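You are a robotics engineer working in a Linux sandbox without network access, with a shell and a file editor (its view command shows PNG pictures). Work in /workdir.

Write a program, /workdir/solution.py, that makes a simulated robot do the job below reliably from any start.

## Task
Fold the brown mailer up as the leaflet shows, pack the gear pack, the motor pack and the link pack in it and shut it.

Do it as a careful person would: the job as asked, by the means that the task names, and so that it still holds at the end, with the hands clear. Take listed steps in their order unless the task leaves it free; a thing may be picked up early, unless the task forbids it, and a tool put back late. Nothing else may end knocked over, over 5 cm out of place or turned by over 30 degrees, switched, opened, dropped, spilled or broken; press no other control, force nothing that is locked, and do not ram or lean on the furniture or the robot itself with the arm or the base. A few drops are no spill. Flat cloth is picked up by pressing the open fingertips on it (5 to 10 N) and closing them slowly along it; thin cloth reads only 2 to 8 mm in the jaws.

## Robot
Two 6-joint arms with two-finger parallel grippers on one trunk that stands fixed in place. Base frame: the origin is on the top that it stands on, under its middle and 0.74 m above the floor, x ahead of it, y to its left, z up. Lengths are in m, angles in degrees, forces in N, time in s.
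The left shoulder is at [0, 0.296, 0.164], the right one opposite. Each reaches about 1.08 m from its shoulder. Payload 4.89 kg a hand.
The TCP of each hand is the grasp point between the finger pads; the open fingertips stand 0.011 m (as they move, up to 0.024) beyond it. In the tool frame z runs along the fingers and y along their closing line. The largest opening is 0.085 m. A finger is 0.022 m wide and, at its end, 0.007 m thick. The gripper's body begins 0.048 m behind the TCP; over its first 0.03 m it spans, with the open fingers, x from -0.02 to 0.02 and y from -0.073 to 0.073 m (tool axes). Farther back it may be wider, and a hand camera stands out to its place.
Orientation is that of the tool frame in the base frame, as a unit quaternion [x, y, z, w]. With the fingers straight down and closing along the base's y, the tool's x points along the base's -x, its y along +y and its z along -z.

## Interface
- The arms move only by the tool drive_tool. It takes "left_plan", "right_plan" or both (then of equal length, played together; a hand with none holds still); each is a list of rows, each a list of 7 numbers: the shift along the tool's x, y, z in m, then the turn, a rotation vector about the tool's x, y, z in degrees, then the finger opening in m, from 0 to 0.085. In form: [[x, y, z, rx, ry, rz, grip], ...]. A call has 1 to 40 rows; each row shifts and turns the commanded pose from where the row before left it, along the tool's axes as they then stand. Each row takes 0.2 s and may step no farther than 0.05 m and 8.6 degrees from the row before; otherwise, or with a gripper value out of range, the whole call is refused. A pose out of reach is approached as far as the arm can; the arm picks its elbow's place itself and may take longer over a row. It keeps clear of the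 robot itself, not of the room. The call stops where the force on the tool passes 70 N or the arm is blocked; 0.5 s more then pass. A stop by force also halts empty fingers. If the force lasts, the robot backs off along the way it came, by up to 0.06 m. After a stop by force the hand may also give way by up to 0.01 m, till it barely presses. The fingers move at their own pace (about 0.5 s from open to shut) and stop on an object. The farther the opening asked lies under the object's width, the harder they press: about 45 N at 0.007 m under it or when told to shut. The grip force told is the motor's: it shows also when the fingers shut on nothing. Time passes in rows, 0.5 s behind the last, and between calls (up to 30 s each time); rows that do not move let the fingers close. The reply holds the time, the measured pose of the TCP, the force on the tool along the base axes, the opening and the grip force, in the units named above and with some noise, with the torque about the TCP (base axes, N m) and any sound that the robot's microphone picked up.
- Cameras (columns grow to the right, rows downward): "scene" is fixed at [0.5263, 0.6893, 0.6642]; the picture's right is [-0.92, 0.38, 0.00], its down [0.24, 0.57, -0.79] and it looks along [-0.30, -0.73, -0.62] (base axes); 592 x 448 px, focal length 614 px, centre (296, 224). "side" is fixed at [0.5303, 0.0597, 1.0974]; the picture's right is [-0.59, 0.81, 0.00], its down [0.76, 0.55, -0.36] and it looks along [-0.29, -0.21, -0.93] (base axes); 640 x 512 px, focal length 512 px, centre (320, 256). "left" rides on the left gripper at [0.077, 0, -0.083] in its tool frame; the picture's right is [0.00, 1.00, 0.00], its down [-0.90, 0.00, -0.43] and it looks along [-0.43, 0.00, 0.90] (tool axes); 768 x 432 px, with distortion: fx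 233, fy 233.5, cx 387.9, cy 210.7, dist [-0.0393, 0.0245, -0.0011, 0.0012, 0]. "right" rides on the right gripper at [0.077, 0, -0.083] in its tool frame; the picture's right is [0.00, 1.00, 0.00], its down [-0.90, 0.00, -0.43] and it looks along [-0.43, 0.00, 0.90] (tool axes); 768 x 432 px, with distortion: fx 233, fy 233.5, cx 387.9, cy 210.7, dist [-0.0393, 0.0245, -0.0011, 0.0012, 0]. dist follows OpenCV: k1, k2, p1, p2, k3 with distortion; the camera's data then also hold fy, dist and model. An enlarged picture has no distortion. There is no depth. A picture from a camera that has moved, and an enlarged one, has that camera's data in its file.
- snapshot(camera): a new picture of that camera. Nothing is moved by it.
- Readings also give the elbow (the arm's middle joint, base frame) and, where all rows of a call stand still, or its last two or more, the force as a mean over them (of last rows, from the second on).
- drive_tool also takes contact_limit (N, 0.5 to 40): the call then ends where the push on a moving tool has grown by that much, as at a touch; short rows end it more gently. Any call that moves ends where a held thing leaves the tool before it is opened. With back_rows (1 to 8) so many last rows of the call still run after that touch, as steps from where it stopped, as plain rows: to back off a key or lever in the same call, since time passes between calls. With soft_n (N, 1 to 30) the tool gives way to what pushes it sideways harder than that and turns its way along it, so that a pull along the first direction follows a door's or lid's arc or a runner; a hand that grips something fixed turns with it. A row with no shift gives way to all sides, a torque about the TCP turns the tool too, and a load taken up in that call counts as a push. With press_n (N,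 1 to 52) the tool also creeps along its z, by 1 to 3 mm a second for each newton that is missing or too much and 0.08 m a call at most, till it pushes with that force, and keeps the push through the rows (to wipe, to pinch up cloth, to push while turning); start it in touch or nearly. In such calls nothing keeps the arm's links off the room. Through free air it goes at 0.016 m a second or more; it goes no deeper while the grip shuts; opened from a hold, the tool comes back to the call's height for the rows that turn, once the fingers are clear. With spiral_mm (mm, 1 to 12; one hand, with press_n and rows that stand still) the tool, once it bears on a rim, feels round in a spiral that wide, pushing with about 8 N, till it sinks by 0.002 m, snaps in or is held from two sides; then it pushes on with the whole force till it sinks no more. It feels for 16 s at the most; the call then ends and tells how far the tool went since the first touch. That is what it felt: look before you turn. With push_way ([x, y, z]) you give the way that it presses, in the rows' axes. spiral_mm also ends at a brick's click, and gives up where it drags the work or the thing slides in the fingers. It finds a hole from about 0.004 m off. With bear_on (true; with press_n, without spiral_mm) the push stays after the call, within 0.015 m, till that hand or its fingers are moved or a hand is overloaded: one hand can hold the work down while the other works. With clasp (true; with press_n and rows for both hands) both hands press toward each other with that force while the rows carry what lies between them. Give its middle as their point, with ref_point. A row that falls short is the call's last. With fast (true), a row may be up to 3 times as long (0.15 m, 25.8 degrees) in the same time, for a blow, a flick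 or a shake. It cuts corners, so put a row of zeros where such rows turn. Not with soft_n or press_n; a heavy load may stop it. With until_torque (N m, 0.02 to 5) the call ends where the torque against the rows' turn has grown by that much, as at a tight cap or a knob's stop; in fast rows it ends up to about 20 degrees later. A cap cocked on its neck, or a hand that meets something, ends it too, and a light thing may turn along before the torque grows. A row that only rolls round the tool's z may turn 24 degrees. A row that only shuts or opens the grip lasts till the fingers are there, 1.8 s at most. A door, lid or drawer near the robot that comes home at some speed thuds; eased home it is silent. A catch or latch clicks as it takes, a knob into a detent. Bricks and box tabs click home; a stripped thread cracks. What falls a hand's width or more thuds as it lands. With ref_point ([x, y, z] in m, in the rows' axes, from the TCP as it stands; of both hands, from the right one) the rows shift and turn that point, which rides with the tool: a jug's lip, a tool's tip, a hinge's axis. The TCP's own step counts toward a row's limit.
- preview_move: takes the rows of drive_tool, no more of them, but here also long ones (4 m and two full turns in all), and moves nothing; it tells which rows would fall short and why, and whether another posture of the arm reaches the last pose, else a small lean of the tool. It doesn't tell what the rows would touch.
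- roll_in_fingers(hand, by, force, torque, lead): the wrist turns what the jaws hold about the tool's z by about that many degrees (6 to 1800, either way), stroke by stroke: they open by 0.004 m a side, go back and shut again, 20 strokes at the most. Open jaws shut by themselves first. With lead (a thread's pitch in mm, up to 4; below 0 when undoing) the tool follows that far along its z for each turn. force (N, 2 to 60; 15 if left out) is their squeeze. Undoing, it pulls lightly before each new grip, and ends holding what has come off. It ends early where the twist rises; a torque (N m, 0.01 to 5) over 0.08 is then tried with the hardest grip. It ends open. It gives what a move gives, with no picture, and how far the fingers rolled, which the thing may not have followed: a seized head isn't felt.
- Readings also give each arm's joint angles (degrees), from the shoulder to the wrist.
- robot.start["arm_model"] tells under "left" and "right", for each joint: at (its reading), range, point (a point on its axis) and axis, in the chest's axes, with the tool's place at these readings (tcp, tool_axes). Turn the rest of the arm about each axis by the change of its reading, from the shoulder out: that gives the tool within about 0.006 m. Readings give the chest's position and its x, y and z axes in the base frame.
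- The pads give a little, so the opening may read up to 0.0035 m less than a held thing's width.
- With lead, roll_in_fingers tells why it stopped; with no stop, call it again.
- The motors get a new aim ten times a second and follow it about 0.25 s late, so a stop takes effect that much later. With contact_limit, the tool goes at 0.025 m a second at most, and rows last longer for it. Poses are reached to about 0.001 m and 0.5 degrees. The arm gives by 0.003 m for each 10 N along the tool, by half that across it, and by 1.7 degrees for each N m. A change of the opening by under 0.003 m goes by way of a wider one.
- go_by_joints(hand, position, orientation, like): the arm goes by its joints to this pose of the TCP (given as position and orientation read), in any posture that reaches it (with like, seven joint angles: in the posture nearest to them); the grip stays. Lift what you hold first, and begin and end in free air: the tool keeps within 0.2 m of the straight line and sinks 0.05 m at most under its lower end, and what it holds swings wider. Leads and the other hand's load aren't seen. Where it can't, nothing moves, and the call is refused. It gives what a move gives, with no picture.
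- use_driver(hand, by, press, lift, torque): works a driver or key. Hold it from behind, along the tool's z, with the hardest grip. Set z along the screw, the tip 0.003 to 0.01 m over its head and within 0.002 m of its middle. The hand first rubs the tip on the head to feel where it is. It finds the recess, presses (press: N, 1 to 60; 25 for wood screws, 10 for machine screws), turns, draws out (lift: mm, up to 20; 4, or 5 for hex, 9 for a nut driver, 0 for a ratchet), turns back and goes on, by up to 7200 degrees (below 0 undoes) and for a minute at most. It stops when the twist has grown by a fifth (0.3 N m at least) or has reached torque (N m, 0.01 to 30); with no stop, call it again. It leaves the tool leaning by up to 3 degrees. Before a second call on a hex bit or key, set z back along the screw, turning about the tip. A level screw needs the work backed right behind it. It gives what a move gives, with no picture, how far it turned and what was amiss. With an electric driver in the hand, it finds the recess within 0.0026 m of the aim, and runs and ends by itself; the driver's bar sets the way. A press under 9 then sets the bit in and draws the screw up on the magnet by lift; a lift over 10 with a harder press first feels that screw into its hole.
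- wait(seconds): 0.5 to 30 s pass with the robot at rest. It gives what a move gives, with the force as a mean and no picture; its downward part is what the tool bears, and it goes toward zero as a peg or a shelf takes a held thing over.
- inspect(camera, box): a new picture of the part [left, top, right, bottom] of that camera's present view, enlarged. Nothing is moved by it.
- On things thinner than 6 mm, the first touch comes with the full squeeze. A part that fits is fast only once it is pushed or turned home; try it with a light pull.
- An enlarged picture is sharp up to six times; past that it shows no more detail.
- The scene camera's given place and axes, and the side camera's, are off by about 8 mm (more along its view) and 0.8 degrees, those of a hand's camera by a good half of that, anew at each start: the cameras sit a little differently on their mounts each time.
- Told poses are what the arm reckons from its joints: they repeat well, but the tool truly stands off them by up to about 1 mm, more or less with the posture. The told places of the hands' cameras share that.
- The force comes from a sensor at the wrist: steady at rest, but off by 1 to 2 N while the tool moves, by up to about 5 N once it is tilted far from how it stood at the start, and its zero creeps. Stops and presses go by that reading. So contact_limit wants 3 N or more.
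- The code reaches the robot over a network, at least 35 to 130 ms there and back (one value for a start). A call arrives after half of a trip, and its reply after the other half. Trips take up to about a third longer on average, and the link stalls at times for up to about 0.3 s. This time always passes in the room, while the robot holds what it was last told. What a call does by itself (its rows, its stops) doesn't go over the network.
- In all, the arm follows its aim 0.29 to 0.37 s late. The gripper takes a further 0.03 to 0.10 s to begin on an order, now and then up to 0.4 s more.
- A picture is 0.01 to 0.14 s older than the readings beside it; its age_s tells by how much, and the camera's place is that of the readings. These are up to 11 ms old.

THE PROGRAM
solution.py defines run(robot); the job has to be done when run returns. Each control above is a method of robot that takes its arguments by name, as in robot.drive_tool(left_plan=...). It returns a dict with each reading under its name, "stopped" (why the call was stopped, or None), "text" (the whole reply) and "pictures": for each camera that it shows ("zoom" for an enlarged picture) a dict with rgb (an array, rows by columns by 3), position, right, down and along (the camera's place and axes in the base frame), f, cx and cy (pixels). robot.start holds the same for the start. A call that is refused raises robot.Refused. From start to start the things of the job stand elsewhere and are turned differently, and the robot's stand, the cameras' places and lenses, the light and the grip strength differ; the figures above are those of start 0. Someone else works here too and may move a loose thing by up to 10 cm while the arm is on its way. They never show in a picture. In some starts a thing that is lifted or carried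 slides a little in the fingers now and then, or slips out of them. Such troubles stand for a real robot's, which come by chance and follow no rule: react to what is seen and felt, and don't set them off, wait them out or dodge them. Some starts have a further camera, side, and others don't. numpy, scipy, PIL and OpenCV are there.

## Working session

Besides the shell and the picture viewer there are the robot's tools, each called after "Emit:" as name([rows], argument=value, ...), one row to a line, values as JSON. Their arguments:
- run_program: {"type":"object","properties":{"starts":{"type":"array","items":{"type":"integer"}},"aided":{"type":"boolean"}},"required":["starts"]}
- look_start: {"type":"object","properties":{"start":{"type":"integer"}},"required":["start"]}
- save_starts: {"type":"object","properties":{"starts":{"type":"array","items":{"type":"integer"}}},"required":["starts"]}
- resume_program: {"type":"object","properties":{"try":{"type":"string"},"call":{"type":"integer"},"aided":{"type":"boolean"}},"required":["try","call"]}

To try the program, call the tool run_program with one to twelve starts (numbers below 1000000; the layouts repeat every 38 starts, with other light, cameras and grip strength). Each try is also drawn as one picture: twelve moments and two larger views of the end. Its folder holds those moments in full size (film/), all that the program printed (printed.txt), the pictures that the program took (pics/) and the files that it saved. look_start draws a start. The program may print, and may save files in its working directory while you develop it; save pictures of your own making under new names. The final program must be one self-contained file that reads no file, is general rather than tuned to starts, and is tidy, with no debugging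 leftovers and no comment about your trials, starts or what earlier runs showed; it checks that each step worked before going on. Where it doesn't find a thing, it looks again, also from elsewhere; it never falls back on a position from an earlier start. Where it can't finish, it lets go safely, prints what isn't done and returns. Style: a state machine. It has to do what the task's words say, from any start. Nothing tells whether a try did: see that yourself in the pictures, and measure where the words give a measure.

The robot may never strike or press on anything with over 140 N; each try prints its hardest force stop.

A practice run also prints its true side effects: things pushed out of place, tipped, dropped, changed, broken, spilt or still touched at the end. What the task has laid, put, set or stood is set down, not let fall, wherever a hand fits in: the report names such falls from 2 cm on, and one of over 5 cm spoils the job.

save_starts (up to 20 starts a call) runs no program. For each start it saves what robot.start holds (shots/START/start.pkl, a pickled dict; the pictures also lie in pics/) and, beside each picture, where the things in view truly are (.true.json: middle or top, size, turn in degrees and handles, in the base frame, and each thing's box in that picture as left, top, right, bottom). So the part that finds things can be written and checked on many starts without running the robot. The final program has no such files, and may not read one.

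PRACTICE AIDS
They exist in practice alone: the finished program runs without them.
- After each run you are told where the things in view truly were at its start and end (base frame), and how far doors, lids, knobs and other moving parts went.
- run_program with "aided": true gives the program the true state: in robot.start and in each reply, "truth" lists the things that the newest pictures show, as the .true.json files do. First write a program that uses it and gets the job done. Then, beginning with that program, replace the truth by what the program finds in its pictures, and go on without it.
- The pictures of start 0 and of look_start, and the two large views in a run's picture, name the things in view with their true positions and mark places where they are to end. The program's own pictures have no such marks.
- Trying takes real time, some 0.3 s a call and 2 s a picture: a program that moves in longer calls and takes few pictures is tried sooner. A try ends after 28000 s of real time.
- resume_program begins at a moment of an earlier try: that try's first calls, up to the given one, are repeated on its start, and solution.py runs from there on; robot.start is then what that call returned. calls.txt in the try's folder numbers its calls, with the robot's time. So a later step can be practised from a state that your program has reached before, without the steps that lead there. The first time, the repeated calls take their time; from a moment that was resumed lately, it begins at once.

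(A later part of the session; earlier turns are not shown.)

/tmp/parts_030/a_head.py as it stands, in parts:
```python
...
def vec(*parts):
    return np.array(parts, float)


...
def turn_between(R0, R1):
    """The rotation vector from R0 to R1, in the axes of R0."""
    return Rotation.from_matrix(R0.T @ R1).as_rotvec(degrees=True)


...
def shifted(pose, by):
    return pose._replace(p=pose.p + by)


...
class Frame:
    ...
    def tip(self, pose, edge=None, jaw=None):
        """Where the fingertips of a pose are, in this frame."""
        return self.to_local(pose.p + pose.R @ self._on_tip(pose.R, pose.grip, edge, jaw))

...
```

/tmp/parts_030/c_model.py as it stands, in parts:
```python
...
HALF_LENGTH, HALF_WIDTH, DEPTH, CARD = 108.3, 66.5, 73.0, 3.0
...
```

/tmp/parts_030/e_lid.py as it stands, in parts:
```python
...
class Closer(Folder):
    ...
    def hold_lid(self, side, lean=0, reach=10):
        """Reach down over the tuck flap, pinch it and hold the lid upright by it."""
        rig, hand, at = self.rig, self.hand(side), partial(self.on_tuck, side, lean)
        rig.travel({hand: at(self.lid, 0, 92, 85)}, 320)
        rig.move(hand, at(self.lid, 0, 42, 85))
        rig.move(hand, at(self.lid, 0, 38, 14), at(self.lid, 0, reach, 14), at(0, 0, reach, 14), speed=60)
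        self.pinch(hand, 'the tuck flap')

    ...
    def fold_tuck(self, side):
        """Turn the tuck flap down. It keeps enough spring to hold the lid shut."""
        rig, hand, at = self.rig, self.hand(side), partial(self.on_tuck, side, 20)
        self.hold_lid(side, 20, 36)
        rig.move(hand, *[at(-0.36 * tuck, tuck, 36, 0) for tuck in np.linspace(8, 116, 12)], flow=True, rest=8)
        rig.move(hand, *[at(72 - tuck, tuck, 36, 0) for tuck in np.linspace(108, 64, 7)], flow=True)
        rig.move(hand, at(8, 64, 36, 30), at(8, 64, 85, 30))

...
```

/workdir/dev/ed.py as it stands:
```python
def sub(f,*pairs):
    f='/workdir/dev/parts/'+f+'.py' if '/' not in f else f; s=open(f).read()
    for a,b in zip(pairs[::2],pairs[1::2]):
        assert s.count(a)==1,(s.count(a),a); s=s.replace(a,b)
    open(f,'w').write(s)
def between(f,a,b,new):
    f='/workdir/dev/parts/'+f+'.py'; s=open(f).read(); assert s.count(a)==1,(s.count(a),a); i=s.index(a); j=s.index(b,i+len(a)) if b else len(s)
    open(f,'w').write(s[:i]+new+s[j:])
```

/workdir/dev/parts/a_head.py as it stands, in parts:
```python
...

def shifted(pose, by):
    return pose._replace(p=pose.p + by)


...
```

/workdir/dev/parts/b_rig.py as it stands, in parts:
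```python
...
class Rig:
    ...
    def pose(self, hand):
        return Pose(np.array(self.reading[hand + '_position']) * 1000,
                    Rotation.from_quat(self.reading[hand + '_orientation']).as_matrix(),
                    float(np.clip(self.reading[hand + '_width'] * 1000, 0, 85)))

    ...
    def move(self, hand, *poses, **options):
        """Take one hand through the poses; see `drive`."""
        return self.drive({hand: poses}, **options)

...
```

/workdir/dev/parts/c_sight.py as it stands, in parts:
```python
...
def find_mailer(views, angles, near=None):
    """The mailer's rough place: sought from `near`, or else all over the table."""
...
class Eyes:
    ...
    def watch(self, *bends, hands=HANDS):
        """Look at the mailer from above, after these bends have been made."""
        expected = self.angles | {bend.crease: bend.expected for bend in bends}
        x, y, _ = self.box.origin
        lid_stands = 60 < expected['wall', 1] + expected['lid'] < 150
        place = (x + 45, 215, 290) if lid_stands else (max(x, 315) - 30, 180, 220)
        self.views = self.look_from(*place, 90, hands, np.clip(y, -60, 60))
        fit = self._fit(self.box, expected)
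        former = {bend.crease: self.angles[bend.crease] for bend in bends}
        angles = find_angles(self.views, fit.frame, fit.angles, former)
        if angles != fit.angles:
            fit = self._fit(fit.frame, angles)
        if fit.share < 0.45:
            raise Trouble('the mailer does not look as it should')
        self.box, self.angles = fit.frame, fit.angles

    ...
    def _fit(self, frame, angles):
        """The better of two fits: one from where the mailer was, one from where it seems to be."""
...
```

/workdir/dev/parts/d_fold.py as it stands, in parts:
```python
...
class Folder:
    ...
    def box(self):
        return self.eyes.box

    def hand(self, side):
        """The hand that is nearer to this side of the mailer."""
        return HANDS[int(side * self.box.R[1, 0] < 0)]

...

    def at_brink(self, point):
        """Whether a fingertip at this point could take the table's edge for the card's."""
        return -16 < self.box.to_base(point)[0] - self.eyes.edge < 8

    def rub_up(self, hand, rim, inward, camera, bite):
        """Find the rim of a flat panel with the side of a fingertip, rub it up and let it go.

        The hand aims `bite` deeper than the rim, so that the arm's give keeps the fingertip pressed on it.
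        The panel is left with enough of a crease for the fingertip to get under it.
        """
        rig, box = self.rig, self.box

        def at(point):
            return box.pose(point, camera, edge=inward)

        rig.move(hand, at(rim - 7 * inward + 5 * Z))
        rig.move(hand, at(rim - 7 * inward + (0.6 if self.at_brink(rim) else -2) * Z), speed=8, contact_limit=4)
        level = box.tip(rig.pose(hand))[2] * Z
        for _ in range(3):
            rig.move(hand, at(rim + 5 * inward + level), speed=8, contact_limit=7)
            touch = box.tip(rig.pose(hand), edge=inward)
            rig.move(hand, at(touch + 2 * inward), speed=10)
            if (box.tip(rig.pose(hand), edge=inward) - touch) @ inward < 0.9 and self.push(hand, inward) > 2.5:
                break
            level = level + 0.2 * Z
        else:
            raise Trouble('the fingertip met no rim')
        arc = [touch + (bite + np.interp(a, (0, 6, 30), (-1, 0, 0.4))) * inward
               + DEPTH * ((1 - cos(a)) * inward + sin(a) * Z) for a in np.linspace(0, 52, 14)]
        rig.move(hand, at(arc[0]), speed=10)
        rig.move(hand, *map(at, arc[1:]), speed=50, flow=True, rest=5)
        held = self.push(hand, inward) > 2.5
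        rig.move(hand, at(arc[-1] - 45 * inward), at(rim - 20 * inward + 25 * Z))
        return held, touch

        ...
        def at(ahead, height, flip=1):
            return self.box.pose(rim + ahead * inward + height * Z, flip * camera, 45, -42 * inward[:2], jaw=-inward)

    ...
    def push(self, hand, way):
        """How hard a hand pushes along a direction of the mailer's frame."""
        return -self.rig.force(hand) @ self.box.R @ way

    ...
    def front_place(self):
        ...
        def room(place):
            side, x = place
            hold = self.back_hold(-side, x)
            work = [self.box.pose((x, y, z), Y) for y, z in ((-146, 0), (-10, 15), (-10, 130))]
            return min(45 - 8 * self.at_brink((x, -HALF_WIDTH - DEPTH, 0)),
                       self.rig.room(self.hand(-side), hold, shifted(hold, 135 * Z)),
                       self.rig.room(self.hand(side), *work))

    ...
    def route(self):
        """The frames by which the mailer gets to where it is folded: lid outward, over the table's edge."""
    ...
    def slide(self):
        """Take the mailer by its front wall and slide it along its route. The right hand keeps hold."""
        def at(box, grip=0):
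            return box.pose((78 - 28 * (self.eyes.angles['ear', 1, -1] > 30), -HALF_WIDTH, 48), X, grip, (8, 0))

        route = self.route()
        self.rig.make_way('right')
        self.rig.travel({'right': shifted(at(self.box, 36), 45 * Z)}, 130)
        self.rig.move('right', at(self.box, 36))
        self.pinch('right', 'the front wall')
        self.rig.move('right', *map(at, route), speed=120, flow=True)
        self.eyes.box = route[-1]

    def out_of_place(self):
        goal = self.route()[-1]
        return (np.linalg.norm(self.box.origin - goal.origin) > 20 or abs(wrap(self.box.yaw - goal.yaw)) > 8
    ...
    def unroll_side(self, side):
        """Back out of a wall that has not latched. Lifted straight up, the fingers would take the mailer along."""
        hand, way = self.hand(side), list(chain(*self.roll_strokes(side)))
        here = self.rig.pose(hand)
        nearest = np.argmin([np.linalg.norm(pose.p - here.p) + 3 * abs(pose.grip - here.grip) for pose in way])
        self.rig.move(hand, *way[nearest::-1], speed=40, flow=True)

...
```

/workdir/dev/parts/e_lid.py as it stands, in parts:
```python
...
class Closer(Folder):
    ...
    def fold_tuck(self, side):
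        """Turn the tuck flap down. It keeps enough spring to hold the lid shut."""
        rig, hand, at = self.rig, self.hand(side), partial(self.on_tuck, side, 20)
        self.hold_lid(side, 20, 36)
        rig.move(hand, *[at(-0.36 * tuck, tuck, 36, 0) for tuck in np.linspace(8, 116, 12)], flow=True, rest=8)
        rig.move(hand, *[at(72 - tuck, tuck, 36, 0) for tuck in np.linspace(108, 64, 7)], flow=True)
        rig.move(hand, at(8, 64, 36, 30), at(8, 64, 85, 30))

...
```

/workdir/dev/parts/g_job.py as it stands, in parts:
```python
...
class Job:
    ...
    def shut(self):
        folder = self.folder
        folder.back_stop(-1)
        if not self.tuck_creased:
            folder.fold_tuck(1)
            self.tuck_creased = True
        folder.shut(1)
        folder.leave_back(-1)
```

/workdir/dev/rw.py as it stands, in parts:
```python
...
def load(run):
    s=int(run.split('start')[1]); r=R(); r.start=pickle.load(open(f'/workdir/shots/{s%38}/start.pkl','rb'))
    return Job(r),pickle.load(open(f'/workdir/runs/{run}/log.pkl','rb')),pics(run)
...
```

```bash
cd /workdir && cat > /tmp/e.py <<'EOF'
from ed import *
between('d_fold',"        rig.move(hand, at(rim - 7 * inward + 5 * Z))","        arc = [touch",
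'''        # The table's level is felt through the card, for the rim may lie at or beyond the table's edge.
        rig.move(hand, at(rim + 10 * inward + 25 * Z), at(rim + 26 * inward + 8 * Z))
        rig.move(hand, at(rim + 26 * inward), speed=8, contact_limit=4)
        level = np.clip(box.tip(rig.pose(hand))[2] - CARD, -1.5, 1.5)
        rig.move(hand, at(rim + 20 * inward + 12 * Z), at(rim - 7 * inward + 12 * Z), at(rim - 7 * inward + level * Z),
                 speed=50)
        for _ in range(4):
            rig.move(hand, at(rim + 5 * inward + level * Z), speed=8, contact_limit=7)
            touch = vec(*box.tip(rig.pose(hand), edge=inward)[:2], level + 0.2)
            rig.move(hand, at(touch + 2 * inward), speed=10)
            firm = (box.tip(rig.pose(hand), edge=inward) - touch) @ inward < 0.9 and self.push(hand, inward) > 2.5
            if firm and (rim - touch) @ inward < 4:
                break
            level += 0.6 if firm else 0.2
        else:
            return False, rim
''')
between('d_fold',"    def at_brink(self, point):","    def rub_up(","")
sub('d_fold',"""            return min(45 - 8 * self.at_brink((x, -HALF_WIDTH - DEPTH, 0)),
                       self.rig.room(self.hand(-side), hold, shifted(hold, 135 * Z)),
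""","""            return min(45, self.rig.room(self.hand(-side), hold, shifted(hold, 135 * Z)),
""")
sub('e_lid',"""        self.hold_lid(side, 20, 36)
""","",'"""Turn the tuck flap down. It keeps','"""Turn the pinched tuck flap down. It keeps')
sub('g_job',"""            folder.fold_tuck(1)
            self.tuck_creased = True
""","""            folder.hold_lid(1, 20, 36)
            self.tuck_creased = True
            folder.fold_tuck(1)
""")
sub('c_sight',"""        fit = self._fit(self.box, expected)
""","""        fit = self._fit(self.box, expected)
        if fit.share < 0.45:
            fit = max(fit, self._fit(find_mailer(self.views, self.angles), self.angles), key=lambda fit: fit.share)
            fit.angles |= {bend.crease: bend.expected for bend in bends}
""")
EOF
PYTHONPATH=dev python3 /tmp/e.py; tail -n 6 /tmp/o2.txt | cut -c1-200; (python3 dev/fi.py 3 BACK_WALL RIGHT_EARS work 5;python3 dev/fi.py 3 SHUT DONE work 8 9; python3 dev/fi.py 3 FRONT_WALL BACK_WALL work 99;  ) > /tmp/o1.txt 2>&1 &
python3 dev/fi.py 3 LEFT_OUTER RIGHT_OUTER work 11 12 13 18 19 20 22 24 25 26 > /tmp/o2.txt 2>&1; wait; cat /tmp/o[12].txt | cut -c1-250; grep -v '^ *pk' /tmp/fi_FRONT_WALL_work_99.txt | grep -E 'rub_up|pry' | cut -c1-120
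```

```text
SHUT work 6 hold_lid OK [] ['brown(370,0,2,-91,0)'] LIW=90 RIW=90
SHUT work 8 fold_tuck FAIL ['the fingers did not close on the tuck flap', 'the fingers did not close on the tuck flap', 'the fingers did not close on the tuck flap', 'the fingers did not close on the 
SHUT work 9 fold_tuck FAIL ['the fingers did not close on the tuck flap', 'the fingers did not close on the tuck flap', 'the fingers did not close on the tuck flap', 'the fingers did not close on the 
SHUT work 10 fold_tuck FAIL ['the fingers did not close on the tuck flap', 'the fingers did not close on the tuck flap', 'the fingers did not close on the tuck flap', 'the fingers did not close on the
SHUT work 12 shut OK ['cking the lid in: the lid does not go down'] ['brown(371,-1,2,-90,0)'] LIW=90 RIW=90
SHUT work 13 shut OK [] ['brown(367,0,2,-90,0)'] LIW=90 RIW=90
BACK_WALL work 5 slide FAIL ['all: the mailer does not look as it should', 'all: the mailer does not look as it should', 'all: the mailer does not look as it should', 'all: the mailer does not look as it should', 'all: the mailer does not look as it 
SHUT work 8 fold_tuck OK ['cking the lid in: the lid does not go down'] ['brown(371,-1,2,-91,0)'] LIW=90 RIW=90
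SHUT work 9 fold_tuck OK ['cking the lid in: the lid does not go down'] ['brown(370,-1,2,-91,0)'] LIW=90 RIW=90
FRONT_WALL work 99 - OK [] ['brown(228,-67,2,84,0)']
LEFT_OUTER work 11 rub_up OK [] ['brown(321,-2,2,-92,0)'] LIW=26
LEFT_OUTER work 12 rub_up OK [] ['brown(321,-2,2,-92,0)'] LIW=26
LEFT_OUTER work 13 pry OK [] ['brown(321,-2,2,-92,0)'] LIW=26
LEFT_OUTER work 18 crease_inner OK [] ['brown(321,-2,2,-92,0)'] LIW=26
LEFT_OUTER work 19 let_go OK [] ['brown(321,-2,2,-92,0)'] LIW=26
LEFT_OUTER work 20 hold_down OK [] ['brown(321,-2,2,-92,0)'] LIW=26
LEFT_OUTER work 22 hold_down OK [] ['brown(321,-2,2,-92,0)'] LIW=26
LEFT_OUTER work 24 raise_side OK [] ['brown(325,0,2,-90,0)'] LIW=27
LEFT_OUTER work 25 raise_side OK [] ['brown(322,-1,2,-92,0)'] LIW=25
LEFT_OUTER work 26 let_go OK [] ['brown(322,-1,2,-92,0)'] LIW=25

SHUT work 15 leave_back OK [] ['brown(367,0,2,-90,0)'] LIW=90 RIW=90
24 38s rub_up L(75.5,-124.9,8.0) F(-0,-0,-0) w0   | 
25 39s rub_up L(75.5,-124.9,3.2) F(-0,0,0) w0 TOUCH  | 
26 41s rub_up L(75.5,-157.9,0.1) F(0,0,0) w0   | 
27 43s rub_up L(75.5,-150.5,0.1) F(0,-0,-0) w0 TOUCH  | 
28 44s rub_up L(75.3,-150.5,0.4) F(1,-10,0) w0   | 
29 44s rub_up L(75.3,-150.5,0.4) F(3,-16,0) w0   | brown(229,-68,2,83,0)
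30 47s rub_up L(74.1,-120.0,58.0) F(0,-2,0) w0   | brown(228,-68,2,84,0) FW=56
31 49s rub_up L(73.6,-173.1,25.0) F(0,0,-0) w0   | FW=26
32 52s pry L(73.9,-142.9,45.4) F(0,0,-0) w45   | 
33 53s pry L(74.0,-136.9,21.4) F(0,0,-0) w45   | 
34 54s pry L(74.2,-112.9,21.4) F(0,0,-0) w45   | 
35 57s pry L(74.4,-88.2,60.2) F(0,-1,-1) w45   | FW=50
36 58s pry L(73.8,-149.9,60.4) F(-0,-0,0) w45   | FW=26
```

```bash
cd /workdir && cat > /tmp/e.py <<'EOF'
from ed import *
sub('c_sight',"""        if fit.share < 0.45:
            fit = max(fit, self._fit(find_mailer(self.views, self.angles), self.angles), key=lambda fit: fit.share)
            fit.angles |= {bend.crease: bend.expected for bend in bends}
""","")
sub('d_fold',"""        self.rig.move('right', *map(at, route), speed=120, flow=True)
        self.eyes.box = route[-1]
""","""        try:
            self.rig.move('right', *map(at, route), speed=120, flow=True)
        finally:
            self.eyes.box = min(route, key=lambda box: distance(at(box), self.rig.pose('right')))
""","""        here = self.rig.pose(hand)
        nearest = np.argmin([np.linalg.norm(pose.p - here.p) + 3 * abs(pose.grip - here.grip) for pose in way])
""","""        nearest = np.argmin([distance(pose, self.rig.pose(hand)) for pose in way])
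""")
sub('a_head',"""def shifted(pose, by):
""",'''def distance(a, b):
    """How unlike two poses are."""
    return np.linalg.norm(b.p - a.p) + np.linalg.norm(turn_between(a.R, b.R)) + 3 * abs(b.grip - a.grip)


def shifted(pose, by):
''')
EOF
PYTHONPATH=dev python3 /tmp/e.py; (python3 dev/fi.py 3 BACK_WALL RIGHT_EARS work 5 99 & python3 dev/fi.py 3 LEFT_INNER GEAR work 7 13; wait) | cut -c1-250
ls shots/16/pics; python3 - <<'EOF'
import cv2,numpy as np,glob,json
fs=sorted(glob.glob('/workdir/shots/16/pics/*.png')); a=[cv2.resize(cv2.imread(f),(720,480)) for f in fs]; a+=[a[0]*0]*(4-len(a))
cv2.imwrite('/tmp/a.png',np.vstack([np.hstack(a[:2]),np.hstack(a[2:])]))
th={}
for f in glob.glob('/workdir/shots/16/pics/*.true.json'):
    for t in json.load(open(f))['things']: th[t['name']]=t
for n,t in th.items():
    if 'now' not in t: print(n,t.get('centre'),t.get('yaw'),t.get('size'))
EOF
```

```text
LEFT_INNER work 7 roll_side OK [] ['brown(323,0,2,-92,0)'] LIW=90 RIW=90
BACK_WALL work 5 slide OK [] ['brown(324,-1,2,-90,0)']
BACK_WALL work 99 - OK [] ['brown(324,0,2,-90,0)']
LEFT_INNER work 13 seat_side OK [] ['brown(322,0,2,-92,0)'] LIW=90 RIW=90
000_left.json
000_left.png
000_left.true.json
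000_right.json
000_right.png
000_right.true.json
000_scene.json
000_scene.png
000_scene.true.json
000_side.json
000_side.png
000_side.true.json
brown mailer [0.14, 0.007, 0.002] -86.0 [0.216, 0.133, 0.003]
gear pack [0.207, 0.366, 0.008] -22.0 [0.09, 0.055, 0.016]
brown mailer inside None -86.0 [0.172, 0.106]
motor pack [0.241, -0.38, 0.009] 120.0 [0.08, 0.044, 0.017]
link pack [0.31, -0.278, 0.008] 72.0 [0.07, 0.048, 0.016]
leaflet [0.573, -0.04, 0.133] -88.0 [0.42, 0.193, 0.265]
```

View /tmp/a.png

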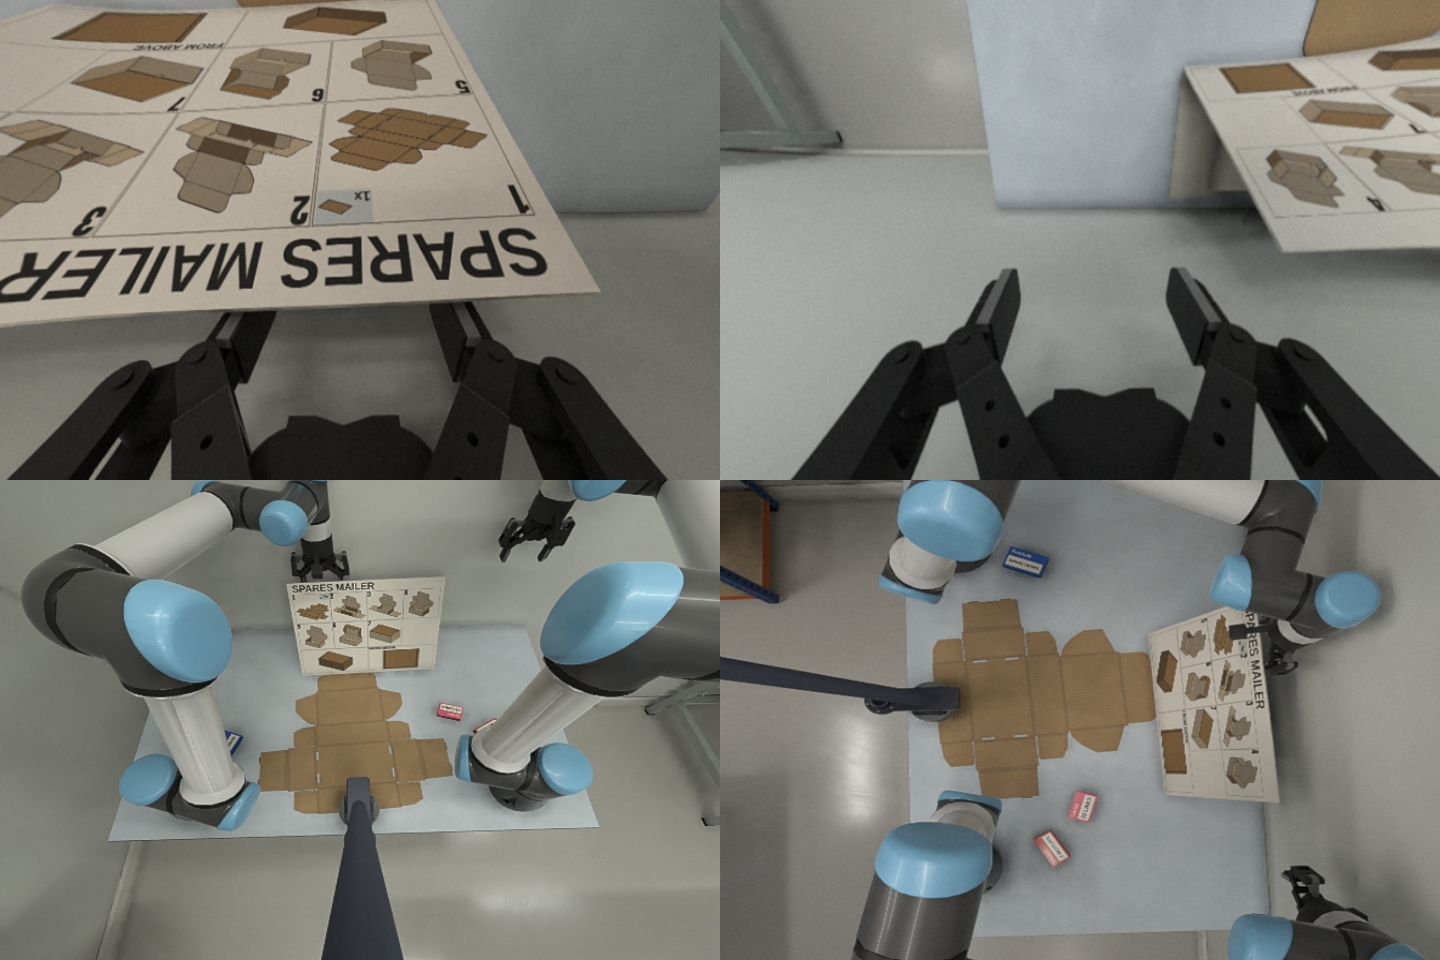

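```bash
cd /workdir && cat dev/build && wc -l dev/parts/*.py && awk 'length>120' dev/parts/*.py
```

```text
#!/bin/bash
# dev/build [experiment file]: without one, the final program
cd /workdir
if [ -n "$1" ]; then cat dev/parts/[a-h]_*.py dev/aid.py "$1" > solution.py; else cat dev/parts/*.py > solution.py; fi
python3 -m py_compile solution.py && wc -l solution.py; rm -rf __pycache__
  147 dev/parts/a_head.py
  300 dev/parts/b_rig.py
   72 dev/parts/c_model.py
  347 dev/parts/c_sight.py
  349 dev/parts/d_fold.py
  109 dev/parts/e_lid.py
  245 dev/parts/f_packs.py
  254 dev/parts/g_job.py
    2 dev/parts/z_run.py
 1825 total
```

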